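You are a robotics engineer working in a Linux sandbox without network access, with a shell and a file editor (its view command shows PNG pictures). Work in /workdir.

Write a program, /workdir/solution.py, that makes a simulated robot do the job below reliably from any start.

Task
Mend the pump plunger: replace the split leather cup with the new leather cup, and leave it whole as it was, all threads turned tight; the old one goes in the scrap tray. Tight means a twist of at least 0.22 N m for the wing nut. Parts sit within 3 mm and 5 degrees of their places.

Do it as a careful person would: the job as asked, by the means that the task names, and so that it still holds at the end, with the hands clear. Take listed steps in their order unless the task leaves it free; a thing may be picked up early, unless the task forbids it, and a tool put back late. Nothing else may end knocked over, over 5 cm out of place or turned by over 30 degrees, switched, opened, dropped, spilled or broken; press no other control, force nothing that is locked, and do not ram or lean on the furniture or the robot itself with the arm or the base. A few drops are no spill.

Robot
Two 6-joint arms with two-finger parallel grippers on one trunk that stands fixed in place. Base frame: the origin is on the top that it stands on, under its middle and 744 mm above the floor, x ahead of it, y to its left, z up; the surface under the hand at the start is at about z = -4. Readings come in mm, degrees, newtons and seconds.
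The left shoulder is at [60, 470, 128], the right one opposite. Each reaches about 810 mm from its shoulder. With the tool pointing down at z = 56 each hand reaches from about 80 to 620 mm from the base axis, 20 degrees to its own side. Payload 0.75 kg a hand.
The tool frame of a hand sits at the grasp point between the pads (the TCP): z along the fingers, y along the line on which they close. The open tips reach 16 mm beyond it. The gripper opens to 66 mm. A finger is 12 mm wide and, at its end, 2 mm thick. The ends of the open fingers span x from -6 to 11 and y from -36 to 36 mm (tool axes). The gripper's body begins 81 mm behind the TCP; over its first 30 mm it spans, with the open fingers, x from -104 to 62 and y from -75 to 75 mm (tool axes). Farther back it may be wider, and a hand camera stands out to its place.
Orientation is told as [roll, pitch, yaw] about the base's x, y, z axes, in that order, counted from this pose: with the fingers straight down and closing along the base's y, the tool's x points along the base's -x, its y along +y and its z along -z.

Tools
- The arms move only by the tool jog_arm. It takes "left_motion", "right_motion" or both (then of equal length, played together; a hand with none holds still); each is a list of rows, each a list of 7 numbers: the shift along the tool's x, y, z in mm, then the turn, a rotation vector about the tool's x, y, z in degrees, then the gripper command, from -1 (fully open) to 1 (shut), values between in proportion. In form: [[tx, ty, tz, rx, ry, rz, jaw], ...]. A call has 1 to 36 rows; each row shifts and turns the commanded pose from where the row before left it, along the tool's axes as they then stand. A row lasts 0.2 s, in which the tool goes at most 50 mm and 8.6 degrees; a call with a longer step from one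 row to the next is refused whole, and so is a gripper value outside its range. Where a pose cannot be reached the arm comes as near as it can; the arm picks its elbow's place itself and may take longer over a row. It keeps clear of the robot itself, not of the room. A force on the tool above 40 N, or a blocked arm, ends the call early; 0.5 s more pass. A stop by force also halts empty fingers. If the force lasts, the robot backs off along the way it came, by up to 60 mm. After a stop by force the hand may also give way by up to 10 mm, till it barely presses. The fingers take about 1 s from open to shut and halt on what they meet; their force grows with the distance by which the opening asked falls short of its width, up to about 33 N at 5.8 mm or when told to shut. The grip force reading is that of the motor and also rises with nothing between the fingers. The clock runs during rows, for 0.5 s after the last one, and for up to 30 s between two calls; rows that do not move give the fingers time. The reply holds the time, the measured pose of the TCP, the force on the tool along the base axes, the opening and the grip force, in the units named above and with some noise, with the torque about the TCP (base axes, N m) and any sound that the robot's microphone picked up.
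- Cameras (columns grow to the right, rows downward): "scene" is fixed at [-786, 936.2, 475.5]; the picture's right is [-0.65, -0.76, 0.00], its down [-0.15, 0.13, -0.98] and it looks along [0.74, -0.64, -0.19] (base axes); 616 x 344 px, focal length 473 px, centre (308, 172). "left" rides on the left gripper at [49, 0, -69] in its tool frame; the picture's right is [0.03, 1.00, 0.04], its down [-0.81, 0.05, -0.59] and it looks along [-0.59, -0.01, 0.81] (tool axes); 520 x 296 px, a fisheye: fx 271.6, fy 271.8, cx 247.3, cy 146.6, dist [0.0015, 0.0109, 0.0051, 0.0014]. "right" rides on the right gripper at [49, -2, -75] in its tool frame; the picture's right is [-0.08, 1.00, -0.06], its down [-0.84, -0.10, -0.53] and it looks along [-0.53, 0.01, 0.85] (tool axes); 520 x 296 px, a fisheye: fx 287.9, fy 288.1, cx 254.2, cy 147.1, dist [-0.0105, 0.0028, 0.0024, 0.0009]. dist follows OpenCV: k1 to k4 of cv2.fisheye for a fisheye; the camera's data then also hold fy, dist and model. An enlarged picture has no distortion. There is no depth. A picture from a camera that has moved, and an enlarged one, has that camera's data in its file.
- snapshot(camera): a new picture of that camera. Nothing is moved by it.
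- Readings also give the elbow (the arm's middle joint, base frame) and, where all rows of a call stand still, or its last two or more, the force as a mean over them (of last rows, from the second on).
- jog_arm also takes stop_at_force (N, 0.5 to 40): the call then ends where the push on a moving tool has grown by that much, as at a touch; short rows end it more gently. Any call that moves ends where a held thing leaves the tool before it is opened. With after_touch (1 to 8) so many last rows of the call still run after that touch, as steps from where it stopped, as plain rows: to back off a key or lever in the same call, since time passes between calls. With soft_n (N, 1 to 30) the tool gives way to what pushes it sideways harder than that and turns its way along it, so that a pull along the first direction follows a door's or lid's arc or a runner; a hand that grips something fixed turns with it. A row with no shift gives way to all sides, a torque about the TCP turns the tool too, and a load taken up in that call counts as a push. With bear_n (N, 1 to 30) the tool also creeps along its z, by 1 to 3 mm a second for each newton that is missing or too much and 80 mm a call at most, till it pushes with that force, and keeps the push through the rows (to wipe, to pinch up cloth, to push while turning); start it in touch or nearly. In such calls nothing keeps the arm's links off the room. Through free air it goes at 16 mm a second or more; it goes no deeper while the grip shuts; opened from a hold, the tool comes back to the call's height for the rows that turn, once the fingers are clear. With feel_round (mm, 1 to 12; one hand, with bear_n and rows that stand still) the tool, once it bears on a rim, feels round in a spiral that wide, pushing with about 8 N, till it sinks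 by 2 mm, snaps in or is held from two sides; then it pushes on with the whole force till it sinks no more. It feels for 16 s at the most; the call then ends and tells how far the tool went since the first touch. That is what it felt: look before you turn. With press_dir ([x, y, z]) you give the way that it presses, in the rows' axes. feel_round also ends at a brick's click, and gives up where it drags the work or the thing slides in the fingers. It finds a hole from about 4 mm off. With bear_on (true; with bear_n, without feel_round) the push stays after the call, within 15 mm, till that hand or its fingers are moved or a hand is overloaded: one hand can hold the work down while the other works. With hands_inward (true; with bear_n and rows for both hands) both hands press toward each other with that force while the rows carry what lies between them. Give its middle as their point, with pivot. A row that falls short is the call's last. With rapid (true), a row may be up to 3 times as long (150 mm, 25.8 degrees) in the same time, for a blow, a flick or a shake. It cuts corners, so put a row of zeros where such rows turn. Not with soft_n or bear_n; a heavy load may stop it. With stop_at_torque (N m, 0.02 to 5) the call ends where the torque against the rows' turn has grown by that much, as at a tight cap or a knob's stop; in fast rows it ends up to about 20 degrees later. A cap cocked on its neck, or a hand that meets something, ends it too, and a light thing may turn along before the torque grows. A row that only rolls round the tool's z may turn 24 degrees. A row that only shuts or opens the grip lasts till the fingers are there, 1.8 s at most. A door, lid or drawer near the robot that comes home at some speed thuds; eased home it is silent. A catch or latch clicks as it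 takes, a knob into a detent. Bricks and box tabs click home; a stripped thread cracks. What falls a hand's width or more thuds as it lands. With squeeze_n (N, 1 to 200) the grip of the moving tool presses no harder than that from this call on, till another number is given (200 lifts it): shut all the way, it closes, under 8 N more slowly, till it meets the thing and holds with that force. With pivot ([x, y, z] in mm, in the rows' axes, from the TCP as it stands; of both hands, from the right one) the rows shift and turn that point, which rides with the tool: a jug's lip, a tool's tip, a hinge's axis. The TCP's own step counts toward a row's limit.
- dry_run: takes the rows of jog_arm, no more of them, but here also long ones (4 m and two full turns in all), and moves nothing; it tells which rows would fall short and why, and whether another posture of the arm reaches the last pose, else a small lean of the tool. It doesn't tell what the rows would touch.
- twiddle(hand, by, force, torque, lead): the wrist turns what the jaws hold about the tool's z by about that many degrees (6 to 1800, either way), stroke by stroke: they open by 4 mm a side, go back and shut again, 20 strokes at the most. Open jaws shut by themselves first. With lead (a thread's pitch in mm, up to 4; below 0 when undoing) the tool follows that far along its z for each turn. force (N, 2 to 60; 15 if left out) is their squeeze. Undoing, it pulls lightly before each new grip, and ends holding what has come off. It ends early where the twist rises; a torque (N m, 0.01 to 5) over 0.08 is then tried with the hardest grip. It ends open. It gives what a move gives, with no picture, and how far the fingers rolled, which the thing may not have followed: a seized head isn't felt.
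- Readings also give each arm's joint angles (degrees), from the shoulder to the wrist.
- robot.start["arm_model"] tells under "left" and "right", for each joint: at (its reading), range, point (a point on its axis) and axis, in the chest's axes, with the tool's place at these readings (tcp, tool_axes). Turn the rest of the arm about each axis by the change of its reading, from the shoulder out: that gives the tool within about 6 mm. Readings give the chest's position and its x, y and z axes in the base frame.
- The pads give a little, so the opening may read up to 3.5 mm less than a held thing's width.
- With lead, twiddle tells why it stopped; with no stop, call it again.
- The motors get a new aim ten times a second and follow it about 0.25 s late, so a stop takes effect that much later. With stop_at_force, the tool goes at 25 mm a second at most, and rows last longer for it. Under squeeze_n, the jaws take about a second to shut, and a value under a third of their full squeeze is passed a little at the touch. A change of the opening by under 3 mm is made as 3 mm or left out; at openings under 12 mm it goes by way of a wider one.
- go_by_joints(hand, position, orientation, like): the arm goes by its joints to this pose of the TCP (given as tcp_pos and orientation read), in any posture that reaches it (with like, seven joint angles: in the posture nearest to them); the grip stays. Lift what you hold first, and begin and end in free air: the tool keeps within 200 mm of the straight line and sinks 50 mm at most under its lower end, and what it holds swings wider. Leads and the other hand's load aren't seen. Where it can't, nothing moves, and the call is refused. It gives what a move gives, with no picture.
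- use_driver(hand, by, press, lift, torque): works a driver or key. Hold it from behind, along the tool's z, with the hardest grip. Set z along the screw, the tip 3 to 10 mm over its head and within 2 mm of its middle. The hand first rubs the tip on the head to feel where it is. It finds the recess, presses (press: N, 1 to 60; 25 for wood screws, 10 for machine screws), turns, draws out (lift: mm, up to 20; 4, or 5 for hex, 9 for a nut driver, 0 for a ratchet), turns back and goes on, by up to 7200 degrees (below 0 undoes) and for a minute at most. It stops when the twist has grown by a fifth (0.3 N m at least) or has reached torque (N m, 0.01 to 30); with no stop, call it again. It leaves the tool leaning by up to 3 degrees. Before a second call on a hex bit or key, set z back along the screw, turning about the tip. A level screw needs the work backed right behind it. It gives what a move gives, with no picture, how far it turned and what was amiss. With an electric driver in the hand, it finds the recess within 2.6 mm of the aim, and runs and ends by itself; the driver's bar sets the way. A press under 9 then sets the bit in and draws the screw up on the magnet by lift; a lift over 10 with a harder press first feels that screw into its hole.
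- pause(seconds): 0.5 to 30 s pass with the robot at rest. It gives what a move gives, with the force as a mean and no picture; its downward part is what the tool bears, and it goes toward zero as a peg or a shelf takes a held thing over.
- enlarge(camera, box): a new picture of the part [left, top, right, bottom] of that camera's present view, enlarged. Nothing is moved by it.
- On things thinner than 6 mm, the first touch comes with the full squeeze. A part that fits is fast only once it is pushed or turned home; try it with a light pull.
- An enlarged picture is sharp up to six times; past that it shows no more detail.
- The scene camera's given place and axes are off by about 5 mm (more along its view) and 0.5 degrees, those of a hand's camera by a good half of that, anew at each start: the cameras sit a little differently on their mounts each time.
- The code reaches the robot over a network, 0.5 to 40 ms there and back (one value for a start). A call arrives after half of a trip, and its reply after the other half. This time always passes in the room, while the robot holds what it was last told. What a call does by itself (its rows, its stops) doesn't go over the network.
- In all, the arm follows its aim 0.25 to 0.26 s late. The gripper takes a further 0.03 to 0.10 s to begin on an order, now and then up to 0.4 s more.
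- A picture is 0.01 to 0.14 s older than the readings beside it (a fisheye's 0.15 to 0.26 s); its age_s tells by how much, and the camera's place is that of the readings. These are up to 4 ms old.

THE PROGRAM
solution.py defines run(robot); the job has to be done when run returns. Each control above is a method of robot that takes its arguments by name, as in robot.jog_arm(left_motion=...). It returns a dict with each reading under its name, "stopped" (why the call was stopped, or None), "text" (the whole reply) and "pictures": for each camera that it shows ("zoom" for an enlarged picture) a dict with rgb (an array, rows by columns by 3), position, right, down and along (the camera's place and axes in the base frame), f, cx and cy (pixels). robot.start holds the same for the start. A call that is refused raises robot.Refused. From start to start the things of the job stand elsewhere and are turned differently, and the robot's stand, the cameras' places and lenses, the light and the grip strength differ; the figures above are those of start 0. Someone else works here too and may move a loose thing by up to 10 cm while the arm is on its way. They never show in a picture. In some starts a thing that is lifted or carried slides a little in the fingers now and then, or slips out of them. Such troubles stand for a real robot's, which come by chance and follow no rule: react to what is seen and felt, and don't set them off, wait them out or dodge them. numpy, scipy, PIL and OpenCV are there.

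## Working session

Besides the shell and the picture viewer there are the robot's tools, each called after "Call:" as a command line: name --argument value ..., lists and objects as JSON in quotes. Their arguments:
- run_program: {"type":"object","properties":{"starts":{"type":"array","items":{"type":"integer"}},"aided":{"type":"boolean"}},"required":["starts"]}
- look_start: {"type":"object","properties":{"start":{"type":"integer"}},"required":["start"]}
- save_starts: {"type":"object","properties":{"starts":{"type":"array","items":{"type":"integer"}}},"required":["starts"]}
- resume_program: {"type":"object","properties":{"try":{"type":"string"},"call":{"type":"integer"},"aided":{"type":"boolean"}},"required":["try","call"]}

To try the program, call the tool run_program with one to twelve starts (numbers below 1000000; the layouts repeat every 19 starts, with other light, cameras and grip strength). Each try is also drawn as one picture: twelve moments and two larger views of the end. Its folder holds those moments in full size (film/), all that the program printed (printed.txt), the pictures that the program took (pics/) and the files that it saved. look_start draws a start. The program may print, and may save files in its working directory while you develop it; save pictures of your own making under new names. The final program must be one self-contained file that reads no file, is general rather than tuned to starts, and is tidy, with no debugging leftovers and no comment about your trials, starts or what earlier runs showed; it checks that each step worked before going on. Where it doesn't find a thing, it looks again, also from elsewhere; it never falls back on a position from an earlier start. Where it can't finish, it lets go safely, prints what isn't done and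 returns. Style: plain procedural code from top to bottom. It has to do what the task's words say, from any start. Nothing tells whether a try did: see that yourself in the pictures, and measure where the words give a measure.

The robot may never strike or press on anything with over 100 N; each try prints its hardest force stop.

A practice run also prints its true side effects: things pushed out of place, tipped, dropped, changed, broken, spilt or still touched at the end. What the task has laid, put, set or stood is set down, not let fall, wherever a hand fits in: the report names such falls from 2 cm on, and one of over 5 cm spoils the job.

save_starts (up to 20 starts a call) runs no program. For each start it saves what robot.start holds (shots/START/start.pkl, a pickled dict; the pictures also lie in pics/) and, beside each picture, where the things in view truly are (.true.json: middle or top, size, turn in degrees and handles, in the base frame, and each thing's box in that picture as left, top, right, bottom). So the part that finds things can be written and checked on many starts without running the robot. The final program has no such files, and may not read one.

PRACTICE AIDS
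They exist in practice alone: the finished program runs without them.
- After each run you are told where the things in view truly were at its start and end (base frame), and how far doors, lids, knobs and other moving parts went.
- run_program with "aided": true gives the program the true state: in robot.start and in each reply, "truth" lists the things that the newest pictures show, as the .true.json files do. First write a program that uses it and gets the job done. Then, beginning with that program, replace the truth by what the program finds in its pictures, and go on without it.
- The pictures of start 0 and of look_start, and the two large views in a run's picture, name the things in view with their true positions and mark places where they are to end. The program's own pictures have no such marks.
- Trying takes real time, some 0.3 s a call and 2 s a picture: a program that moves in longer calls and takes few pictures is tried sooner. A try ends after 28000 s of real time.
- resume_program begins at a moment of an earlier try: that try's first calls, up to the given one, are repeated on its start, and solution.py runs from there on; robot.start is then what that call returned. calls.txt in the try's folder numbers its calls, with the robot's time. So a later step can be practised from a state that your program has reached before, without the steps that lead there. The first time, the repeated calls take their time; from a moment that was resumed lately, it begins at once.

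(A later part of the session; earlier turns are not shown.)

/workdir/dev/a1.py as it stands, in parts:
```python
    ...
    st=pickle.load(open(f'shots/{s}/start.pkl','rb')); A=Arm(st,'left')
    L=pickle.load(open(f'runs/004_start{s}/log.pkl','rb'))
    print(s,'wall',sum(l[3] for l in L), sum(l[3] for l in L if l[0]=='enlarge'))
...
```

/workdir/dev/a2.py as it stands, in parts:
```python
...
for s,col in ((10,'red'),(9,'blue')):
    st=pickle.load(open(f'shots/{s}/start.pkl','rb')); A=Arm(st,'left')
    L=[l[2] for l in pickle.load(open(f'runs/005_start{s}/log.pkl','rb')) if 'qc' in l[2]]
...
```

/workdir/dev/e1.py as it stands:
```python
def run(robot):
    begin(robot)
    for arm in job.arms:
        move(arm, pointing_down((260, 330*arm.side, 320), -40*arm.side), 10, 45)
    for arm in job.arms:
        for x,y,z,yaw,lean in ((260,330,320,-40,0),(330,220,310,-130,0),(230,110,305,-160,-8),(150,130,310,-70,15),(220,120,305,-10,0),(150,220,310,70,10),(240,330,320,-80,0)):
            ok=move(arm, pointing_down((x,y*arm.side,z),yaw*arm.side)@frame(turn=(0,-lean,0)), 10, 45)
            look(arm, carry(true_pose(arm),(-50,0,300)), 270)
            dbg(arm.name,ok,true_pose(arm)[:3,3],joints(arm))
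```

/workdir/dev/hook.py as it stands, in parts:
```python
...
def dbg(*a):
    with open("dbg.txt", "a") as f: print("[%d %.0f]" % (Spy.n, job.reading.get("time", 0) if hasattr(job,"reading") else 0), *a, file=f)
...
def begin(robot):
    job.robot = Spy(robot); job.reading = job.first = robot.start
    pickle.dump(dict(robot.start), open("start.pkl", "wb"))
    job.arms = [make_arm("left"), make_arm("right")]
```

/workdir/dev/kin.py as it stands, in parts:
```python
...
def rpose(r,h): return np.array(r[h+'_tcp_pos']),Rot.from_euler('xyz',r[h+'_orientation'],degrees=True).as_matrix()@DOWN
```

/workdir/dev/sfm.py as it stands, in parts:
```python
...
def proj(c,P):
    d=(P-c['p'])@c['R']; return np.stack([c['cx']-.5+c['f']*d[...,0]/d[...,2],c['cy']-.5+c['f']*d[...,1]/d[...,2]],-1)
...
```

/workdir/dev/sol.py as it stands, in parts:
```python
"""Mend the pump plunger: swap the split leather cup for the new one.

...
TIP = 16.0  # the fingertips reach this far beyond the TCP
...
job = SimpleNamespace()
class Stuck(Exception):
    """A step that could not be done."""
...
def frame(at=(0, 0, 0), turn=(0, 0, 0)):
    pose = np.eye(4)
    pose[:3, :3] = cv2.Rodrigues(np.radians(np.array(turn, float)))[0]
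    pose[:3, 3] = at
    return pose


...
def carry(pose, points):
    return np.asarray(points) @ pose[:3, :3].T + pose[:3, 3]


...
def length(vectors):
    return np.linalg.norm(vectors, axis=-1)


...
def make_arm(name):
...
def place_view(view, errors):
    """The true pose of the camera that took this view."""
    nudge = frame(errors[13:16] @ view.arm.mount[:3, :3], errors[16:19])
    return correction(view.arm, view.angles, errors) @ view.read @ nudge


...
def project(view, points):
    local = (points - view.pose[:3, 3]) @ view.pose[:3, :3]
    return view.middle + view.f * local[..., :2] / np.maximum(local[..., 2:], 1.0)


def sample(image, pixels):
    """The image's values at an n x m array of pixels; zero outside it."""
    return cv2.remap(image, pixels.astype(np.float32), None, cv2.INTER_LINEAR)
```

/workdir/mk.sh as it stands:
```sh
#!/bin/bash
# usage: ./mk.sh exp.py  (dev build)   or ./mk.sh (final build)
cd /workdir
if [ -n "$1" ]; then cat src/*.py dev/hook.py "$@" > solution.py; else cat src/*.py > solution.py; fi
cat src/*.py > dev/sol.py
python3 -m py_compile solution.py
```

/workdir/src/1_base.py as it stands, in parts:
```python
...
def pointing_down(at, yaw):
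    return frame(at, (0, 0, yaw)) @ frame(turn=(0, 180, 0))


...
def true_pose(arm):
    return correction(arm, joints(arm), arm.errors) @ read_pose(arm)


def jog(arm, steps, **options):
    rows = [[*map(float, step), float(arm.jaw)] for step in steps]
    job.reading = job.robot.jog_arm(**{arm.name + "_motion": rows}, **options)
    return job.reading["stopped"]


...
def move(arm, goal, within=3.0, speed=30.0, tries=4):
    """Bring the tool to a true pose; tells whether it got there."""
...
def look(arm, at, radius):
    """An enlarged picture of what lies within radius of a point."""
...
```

View /workdir/pics/m7.png

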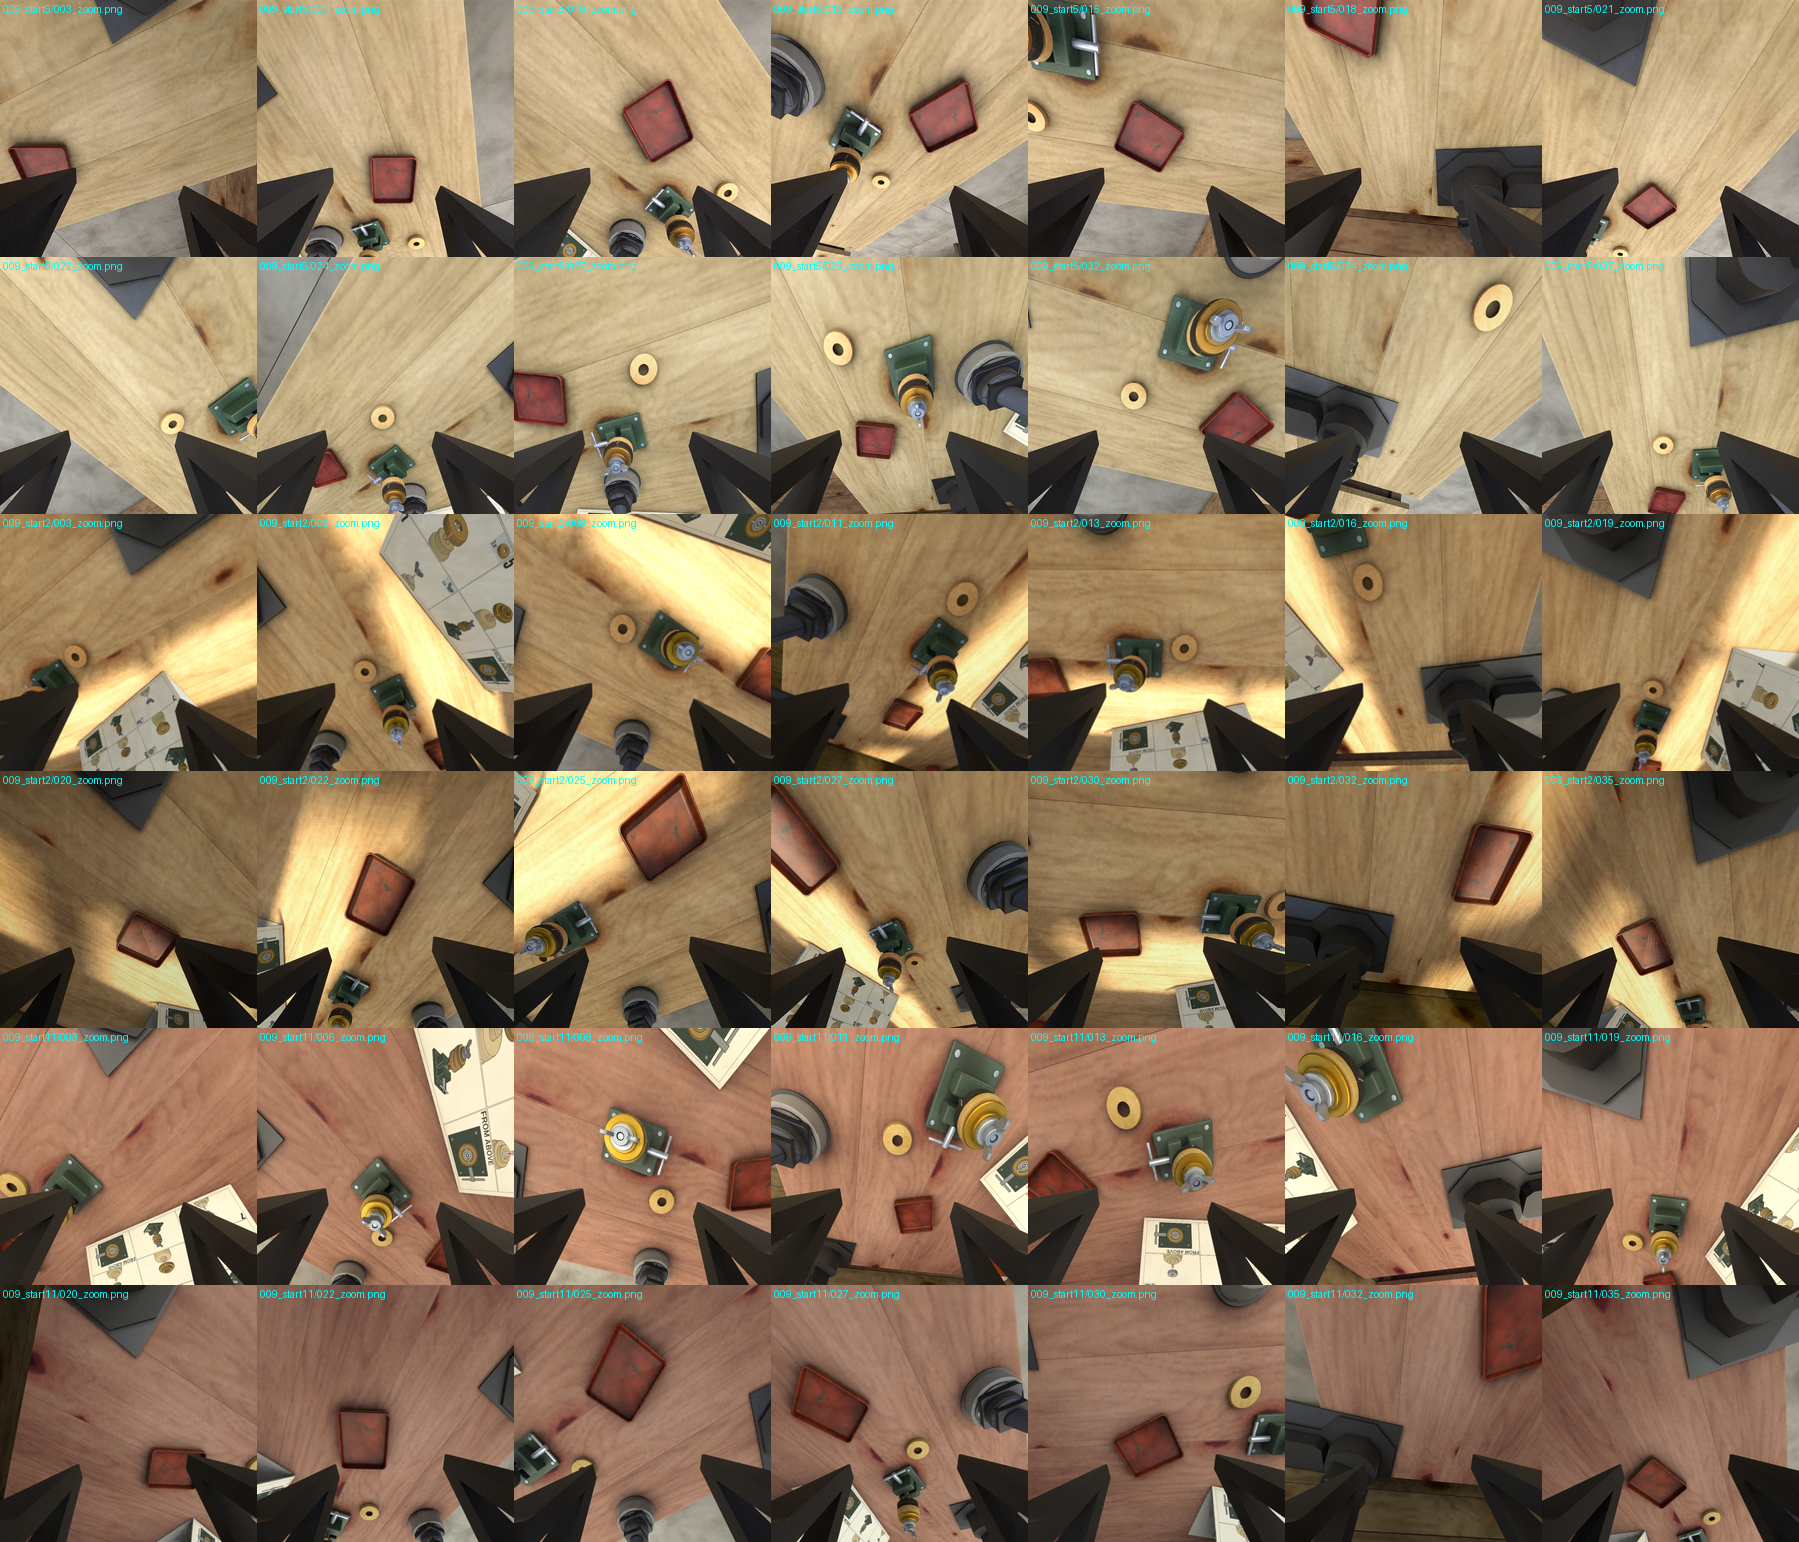

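```bash
cd /workdir; cat > src/2_calib.py <<'EOF'
# ---------------------------------------------------------------- calibration on the bench's grain

def plane(low, high, step, height):
    x, y = np.meshgrid(np.arange(low[0], high[0], step), np.arange(low[1], high[1], step))
    return np.stack([x, y, np.full(x.shape, height)], -1)


def clear_of_fingers(view):
    """1 where the view shows the room, 0 where it shows the fingers."""
    mask = np.ones(view.rgb.shape[:2], np.uint8)
    tool = view.pose @ np.linalg.inv(view.arm.mount) @ frame(-view.arm.errors[13:16])
    for side in (-1, 1):
        corners = [(x, side * (view.gap / 2 + y), z) for z, xs, ys in ((TIP + 1, (-7, 7), (-1, 3)), (-25, (-12, 22), (-1, 22)))
                   for x in xs for y in ys] + [(-15, side * view.gap / 2, -70), (-15, side * (view.gap / 2 + 40), -70)]
        cv2.fillConvexPoly(mask, cv2.convexHull(project(view, carry(tool, corners)).astype(np.int32)), 0)
    return mask


def find_marks(view):
    """Marks of the bench, as rays in the camera's axes, with their looks as seen from straight above."""
    eye = view.pose[:3, 3]
    step = (eye[2] - job.bench) / 400
    middle = eye + view.pose[:3, 2] * 300 * step
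    grid = plane(middle - 330 * step, middle + 330 * step, step, job.bench)
    pixels = project(view, grid)
    grey = np.log(sample(view.rgb, pixels).mean(2, dtype=np.float32) + 10)
    grain = cv2.GaussianBlur(grey, (0, 0), 0.7) - cv2.GaussianBlur(grey, (0, 0), 5)
    grain = (128 + 127 * np.tanh(12 * grain)).astype(np.uint8)
    sift = cv2.SIFT_create(2500, contrastThreshold=0.01, edgeThreshold=12)
    found = sift.detect(grain, cv2.erode(sample(clear_of_fingers(view), pixels), np.ones((21, 21))))
    found, looks = sift.compute(grain, [cv2.KeyPoint(*at, size, 0, 1, octave) for at, size, octave in
                                        sorted({(k.pt, k.size, k.octave) for k in found if k.size < 12})])
    view.looks = looks
    view.spots = grid[0, 0] + step * np.array([(*k.pt, 0) for k in found]).reshape(-1, 3)
    view.rays = (view.spots - eye) @ view.pose[:3, :3]


def add_view(view):
    """Keep a view for the calibration, with the marks that it shares with the earlier ones."""
    find_marks(view)
    if len(view.spots) < 20:
        return
    for index, other in enumerate(job.views):
        pairs = np.array([(a.queryIdx, a.trainIdx) for a, b in cv2.BFMatcher().knnMatch(view.looks, other.looks, 2)
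                          if a.distance < 0.8 * b.distance], int).reshape(-1, 2)
        pairs = pairs[length(view.spots[pairs[:, 0]] - other.spots[pairs[:, 1]]) < 130]
        if len(pairs) < 12:
            continue
        agree = cv2.findHomography(view.spots[pairs[:, 0], :2], other.spots[pairs[:, 1], :2], cv2.RANSAC, 1.2)[1]
        pairs = pairs[agree.ravel() > 0]
        if len(pairs) >= 12:
            job.matches += [(len(job.views), index, *view.rays[a], *other.rays[b]) for a, b in pairs[::len(pairs) // 80 + 1]]
    job.views.append(view)


def calibrate():
    """Fit the errors of both arms and the bench's height, so that every mark lies in one place in all views."""
    matches = np.array(job.matches)
    if len(matches) < 200:
        raise Stuck("the hand cameras show too little of the bench to calibrate the arms")
    spread = np.r_[0.3, 0.7, 0.7, 3, 3, 3, 0.02, 0.02, 1, 1, 0.3, 0.3, 0.3, 3, 3, 3, 0.3, 0.3, 0.3, 0.1]
    spread = np.r_[spread, spread, 20]

    def misses(values, scale):
        errors = dict(left=values[:20], right=values[20:40])
        poses = np.array([place_view(view, errors[view.arm.name]) for view in job.views])
        spots = []
        for index, rays in ((matches[:, 0], matches[:, 2:5]), (matches[:, 1], matches[:, 5:8])):
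            pose = poses[index.astype(int)]
            rays = np.einsum("nij,nj->ni", pose[:, :3, :3], rays)
            spots.append(pose[:, :2, 3] + rays[:, :2] * ((values[40] - pose[:, 2, 3]) / rays[:, 2])[:, None])
        apart = spots[0] - spots[1]
        job.scatter = np.median(length(apart))
        tips = [(errors[arm.name][13:16] - arm.camera_shift) / 0.15 for arm in job.arms if arm.camera_shift is not None]
        return np.r_[(apart / np.sqrt(1 + (length(apart)[:, None] / scale) ** 2)).ravel(), values / spread, np.ravel(tips)]

    values = np.r_[job.arms[0].errors, job.arms[1].errors, job.bench]
    for scale in (100, 8, 1):
        values = least_squares(misses, values, args=(scale,), x_scale=spread, max_nfev=8, ftol=1e-4).x
    job.arms[0].errors, job.arms[1].errors, job.bench = values[:20], values[20:40], values[40]
    for view in job.views:
        view.pose = place_view(view, view.arm.errors)
    if job.scatter > 1.5:
        raise Stuck("the arms could not be calibrated")


EOF
cat > dev/off.py <<'EOF'
# offline helpers: load saved views
import pickle,glob,sys,os,time
import numpy as np, cv2
from types import SimpleNamespace
np.set_printoptions(precision=2,suppress=True,linewidth=220)
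import sol
from sol import *
def start(folder):
    vars(job).clear()
    job.reading=job.first=pickle.load(open(folder+'/start.pkl','rb'))
    job.arms=[make_arm('left'),make_arm('right')]
    for a in job.arms: a.camera_shift=None
    job.bench=-4.;job.views=[];job.matches=[]
def load(f):
    d=pickle.load(open(f,'rb')); d['rgb']=cv2.imdecode(d['rgb'],1)
    v=SimpleNamespace(**d); v.arm=job.arms[d['hand']=='right']; v.file=f
    return v
def views(folder): return [load(f) for f in sorted(glob.glob(folder+'/v*.pkl'))]
def things(V):
    T={}
    for v in V:
        for t in v.truth or []:
            n=t['name']
            if n=='leather cup' and t['centre'][2]<30: n='new'
            T.setdefault(n,t)
    return T
def mont(ims,n,out='pics/m7.png',size=None):
    if size: ims=[cv2.resize(i,size,interpolation=cv2.INTER_AREA) for i in ims]
    h=max(i.shape[0] for i in ims);w=max(i.shape[1] for i in ims)
    W=np.zeros((h*((len(ims)+n-1)//n),w*n,3),'u1')
    for k,i in enumerate(ims): W[h*(k//n):h*(k//n)+i.shape[0],w*(k%n):w*(k%n)+i.shape[1]]=i if i.ndim==3 else i[...,None]
    cv2.imwrite(out,W[...,::-1])
def label(im,s):
    im=np.ascontiguousarray(im); cv2.putText(im,str(s),(4,16),0,.5,(0,0,0),3); cv2.putText(im,str(s),(4,16),0,.5,(0,255,255),1); return im
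EOF
cat > dev/t1.py <<'EOF'
from off import *
ims=[]
for f in sorted(glob.glob('runs/009_*')):
    start(f); V=views(f); T=things(V); t=time.time()
    for v in V: add_view(v)
    t1=time.time(); calibrate()
    print(f,len(job.matches),'%.1f %.1f'%(t1-t,time.time()-t1),'scatter %.2f'%job.scatter,'bench %.1f'%job.bench,T['new']['foot_top_z'][0])
    for a in job.arms:
        print('   ',a.errors)
        vs=[v for v in V if v.arm is a]; v=vs[0]
        im=np.median([x.rgb for x in vs],0).astype('u1')
        im=cv2.resize(im,None,fx=2,fy=2,interpolation=cv2.INTER_CUBIC)
        tool=v.pose@np.linalg.inv(frame(a.errors[13:16] @ a.mount[:3, :3], a.errors[16:19]))@np.linalg.inv(a.mount)
        for p in project(v,carry(tool,[(x,y,16) for x in(-6,6) for y in(-33,33)])): cv2.circle(im,tuple(np.round(p*2+.5).astype(int)),2,(255,0,0),-1)
        m=cv2.resize(clear_of_fingers(v),None,fx=2,fy=2); im[cv2.Canny(m*255,10,20)>0]=(0,255,0)
        ims.append(im[600:,100:940])
mont(ims[:6],2)
EOF
./mk.sh dev/e1.py; python3 dev/t1.py
```

```text
runs/009_start0 3503 2.7 2.3 scatter 0.49 bench -1.3 -4.0
    [-0.68 -0.36 -0.02 -0.32  1.63  1.87 -0.02 -0.    0.32  0.56  0.02 -0.08  0.16 -0.69 -1.96  0.5  -0.03 -0.09 -0.01 -0.  ]
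    [-0.22  0.05 -0.61  3.4  -1.43  2.42 -0.04 -0.01 -0.32 -0.56 -0.01  0.14 -0.04 -2.47 -3.43  5.37 -0.11 -0.15 -0.04  0.  ]
runs/009_start11 4801 2.8 2.2 scatter 0.60 bench -4.9 -6.0
    [ 1.34 -0.41 -0.14 -3.27  0.59 -1.83 -0.04 -0.01 -1.26 -1.43 -0.53  0.18  0.22 -1.69  0.59 -0.01 -0.04 -0.15 -0.07  0.  ]
    [-0.53 -0.4  -0.19  0.96  2.53  1.16 -0.05 -0.01  1.26  1.43  0.53 -0.45  0.29  0.66 -2.03 -0.31 -0.01  0.18  0.07  0.  ]
runs/009_start2 3153 2.7 2.0 scatter 0.65 bench -8.2 -10.0
    [ 0.08 -0.42 -0.48  0.74 -0.19  2.81 -0.03 -0.01  0.13 -1.23 -0.08 -0.07  0.56  0.72  0.04 -1.58  0.38 -0.19 -0.15  0.  ]
    [ 0.27 -0.18 -0.11 -1.79  0.89  0.91 -0.04  0.   -0.13  1.23  0.08 -0.09  0.01  1.05  1.93 -1.56  0.29 -0.1  -0.08  0.  ]
runs/009_start3 4509 2.8 2.1 scatter 0.51 bench -6.7 -8.0
    [ 0.99  0.09 -0.32 -4.41  2.52  0.23 -0.04 -0.   -0.63 -3.09 -0.2   0.2  -0.16 -0.29 -0.95  2.77 -0.13 -0.09  0.12  0.  ]
    [ 0.06 -0.11 -0.05  0.29  1.62  0.61 -0.03  0.    0.63  3.09  0.2   0.15 -0.04  2.15  0.34  2.64  0.15  0.12  0.1   0.  ]
runs/009_start5 4804 2.7 1.9 scatter 0.52 bench -4.6 -4.0
    [ 1.57 -0.29  0.24 -3.99 -0.91  3.83 -0.02  0.01 -1.59 -0.84 -0.31  0.2  -0.1  -0.61  2.24 -0.34  0.02  0.22  0.13 -0.  ]
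    [-0.78  0.13  0.03  1.78  1.34  0.81 -0.04  0.    1.59  0.84  0.31 -0.03 -0.39  2.56  0.77 -0.81 -0.06 -0.13 -0.14  0.  ]
runs/009_start6 2569 2.7 2.1 scatter 0.55 bench -5.3 -5.0
    [-0.86 -0.15  0.24  1.62  0.76 -0.5  -0.02  0.    1.7  -0.82 -0.08 -0.33  0.14  2.42  1.3  -5.01 -0.35  0.18  0.1   0.  ]
    [ 1.65  0.06 -0.21 -4.5  -1.56 -2.16 -0.05  0.   -1.7   0.82  0.08 -0.52 -0.2  -2.54 -2.82  0.56 -0.26  0.34  0.22  0.  ]
```

View /workdir/pics/m7.png

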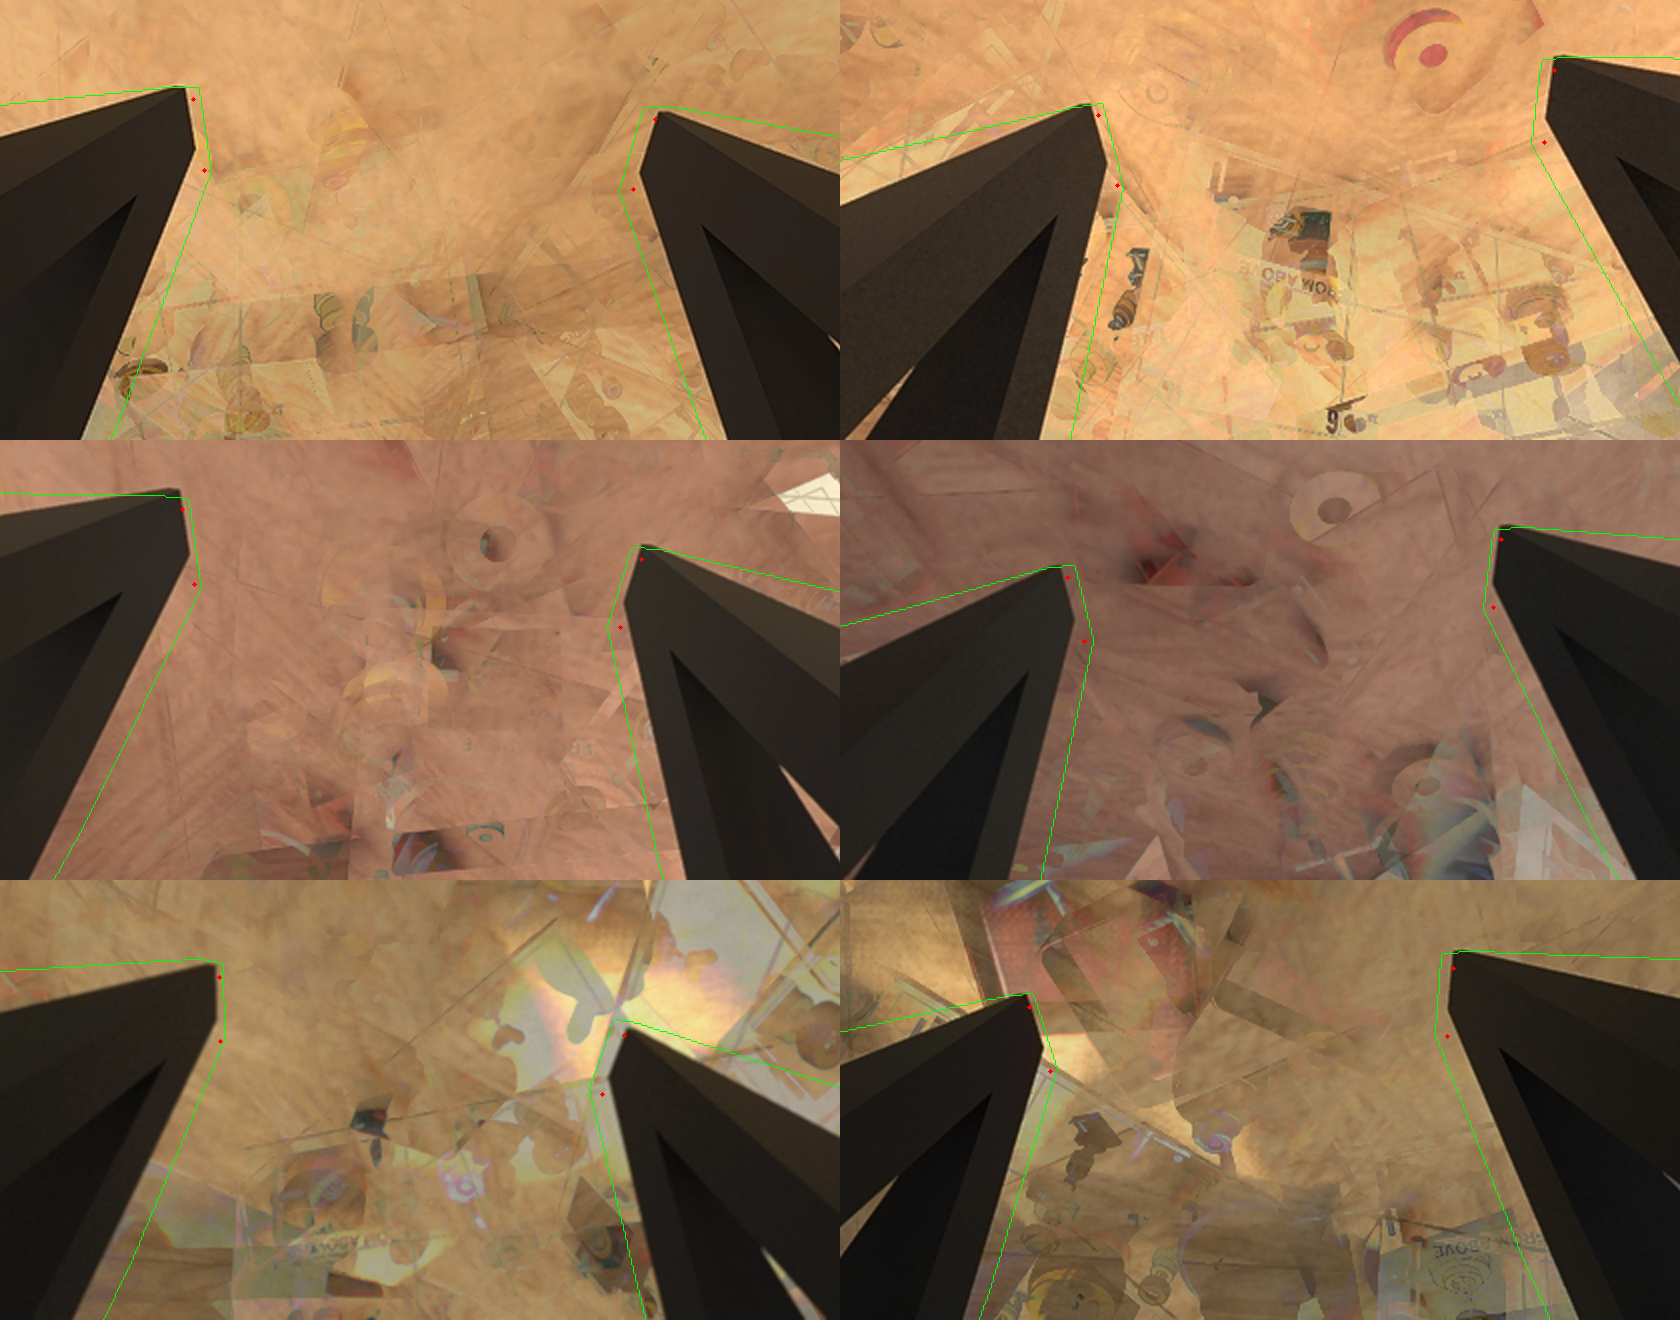

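```bash
cd /workdir; cat > dev/t2.py <<'EOF'
from sfm import *
import off
cal={1:([2.58,.4],[.12,-.28,0]),10:([.9,.35],[.1,-.13,-.03]),9:([.85,-1.26],[-.04,.32,.04])}
ims=[]
for s in (1,10,9):
    L=pickle.load(open(f'runs/004_start{s}/log.pkl','rb'))
    C=[load(f) for f in sorted(glob.glob(f'runs/004_start{s}/pics/*zoom.png'))[-5:]]
    out=[];G=[]
    for c,l in zip(C,L[-10::2]):
        p,R=rpose(l[2],'left'); g=l[2]['left_finger_gap']
        cp=R.T@(c['p']-p)+[*cal[s][0],0]; cR=Rot.from_rotvec(cal[s][1],degrees=True).as_matrix()@R.T@c['R']
        Y,X=np.meshgrid(np.arange(-.6,.6,.001),np.arange(-.4,-.9,-.001))
        uv=proj(dict(c,p=0,R=cR),np.stack([X,Y,X*0+1],-1)).astype('f4')
        im=cv2.remap(c['rgb'],uv,None,cv2.INTER_CUBIC)
        if s==10 and len(G) in(0,2): ims.append(im)
        if g<10: continue
        gr=im.mean(2); row=[]
        for sd in(-1,1):
            h=gr[:,600:] if sd>0 else gr[:,600:0:-1]
            m=h<55; j0=int(g/2/90*1000)
            m[:,:j0-40]=0;m[:,j0+40:]=0
            m=cv2.morphologyEx(m.astype('u1'),cv2.MORPH_OPEN,np.ones((9,9)))
            n,lab,st,_=cv2.connectedComponentsWithStats(m); m=lab==1+np.argmax(st[1:,4]); i0=np.flatnonzero(m.any(1))[0]
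            def edge(v,k):
                d=-np.diff(v[k-10:k+11]); d=np.clip(d-d.max()*.3,0,None); return k-10+.5+(d*np.arange(20)).sum()/d.sum()
            l1=np.polyfit(range(i0+20,i0+90),[edge(h[i],np.argmax(m[i])) for i in range(i0+20,i0+90)],1)
            l2=np.polyfit(range(i0+125,i0+160),[edge(h[i],np.argmax(m[i])) for i in range(i0+125,i0+160)],1)
            jj=int(np.polyval(l1,i0)); top=np.mean([edge(h[:,j],i0) for j in range(jj+8,jj+18)])
            ib=(l2[1]-l1[1])/(l1[0]-l2[0])
            row+=[np.polyval(l1,top)/1000,np.polyval(l1,ib)/1000,-.4-top/1000,-.4-ib/1000,l2[0]]
        out.append(row);G.append(g)
    out=np.array(out);G=np.array(G); np.set_printoptions(precision=4)
    print(s,cp,G);print(out)
    for k in (0,1):
        a=np.polyfit(out[:,k]+out[:,k+5],G,1); print(' corner',k,'dz %.2f extra gap %.2f'%(a[0],-a[1]),'z %.2f'%(a[0]+cp[2]),'x',(out[:,[2+k,7+k]].mean(0)*a[0]+cp[0]),'ymid %.2f'%((out[:,k+5]-out[:,k]).mean()/2*a[0]+cp[1]))
off.mont(ims,1)
EOF
python3 dev/t2.py
```

```text
Traceback (most recent call last):
  File "/workdir/dev/t2.py", line 27, in <module>
    l2=np.polyfit(range(i0+125,i0+160),[edge(h[i],np.argmax(m[i])) for i in range(i0+125,i0+160)],1)
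                                             ~^^^
IndexError: index 501 is out of bounds for axis 0 with size 500
```

View /workdir/pics/m7.png

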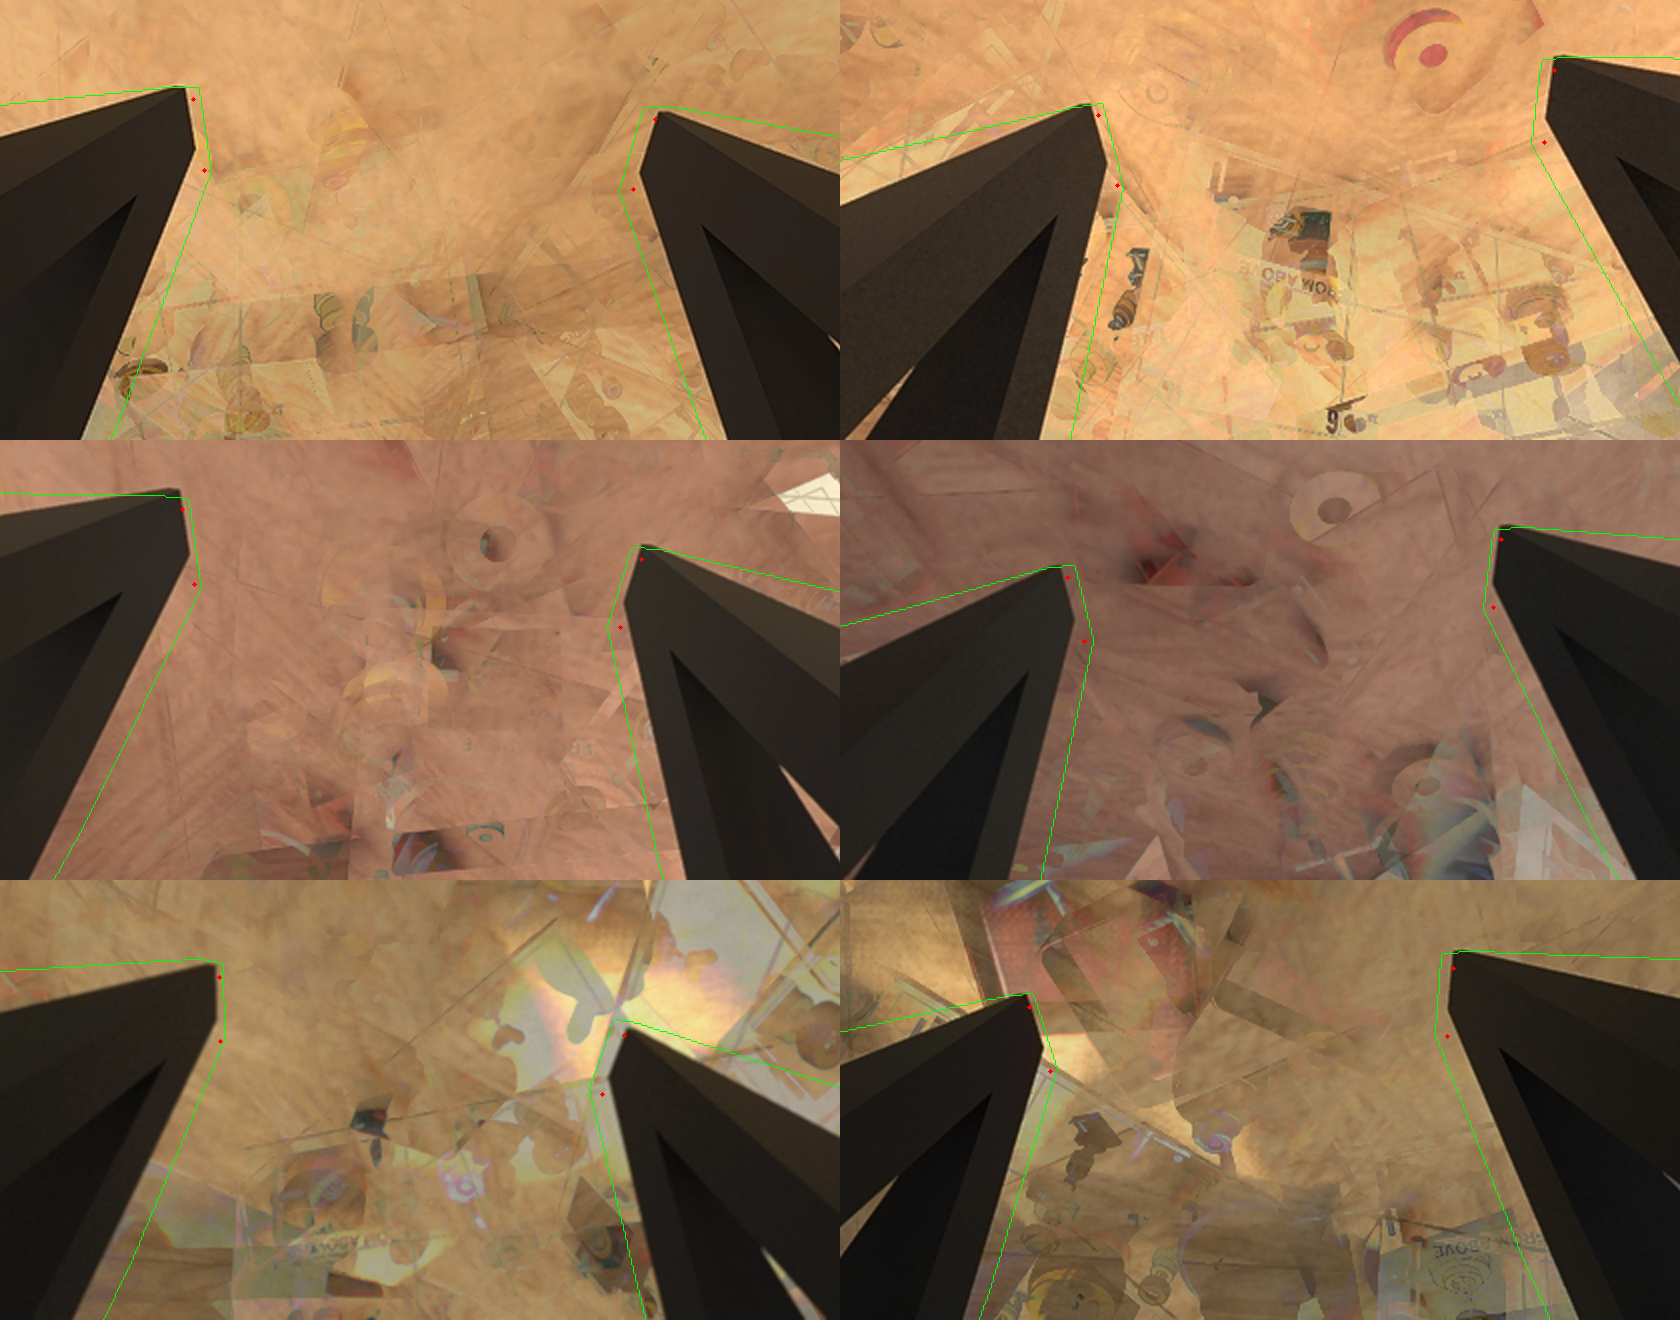

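```bash
cd /workdir
cat > dev/e1.py <<'EOF'
def run(robot):
    begin(robot)
    for arm in job.arms:
        move(arm, pointing_down((260, 330*arm.side, 320), -40*arm.side), 10, 45)
    for arm in job.arms:
        for x,y,z,yaw,lean in ((260,330,320,-40,0),(330,220,310,-130,0),(230,110,305,-160,-8),(150,130,310,-70,15),(220,120,305,-10,0),(150,220,310,70,10),
              (170,290,140,50,0),(170,290,100,-40,15),(170,290,80,-110,0),(170,290,100,-170,0),(170,290,70,-60,-12)):
            ok=move(arm, pointing_down((x,y*arm.side,z),yaw*arm.side)@frame(turn=(0,-lean,0)), 10, 45)
            look(arm, carry(true_pose(arm),(-50,0,300)), 250)
        for j in (-1,-.4,.2,.8):
            arm.jaw=j; jog(arm,[np.zeros(6)]*4)
            look(arm, carry(true_pose(arm),(0,0,12)), 45)
        arm.jaw=-1
        move(arm, pointing_down((240, 330*arm.side, 320), -40*arm.side), 10, 45)
EOF
./mk.sh dev/e1.py
```

```text
(no output)
```

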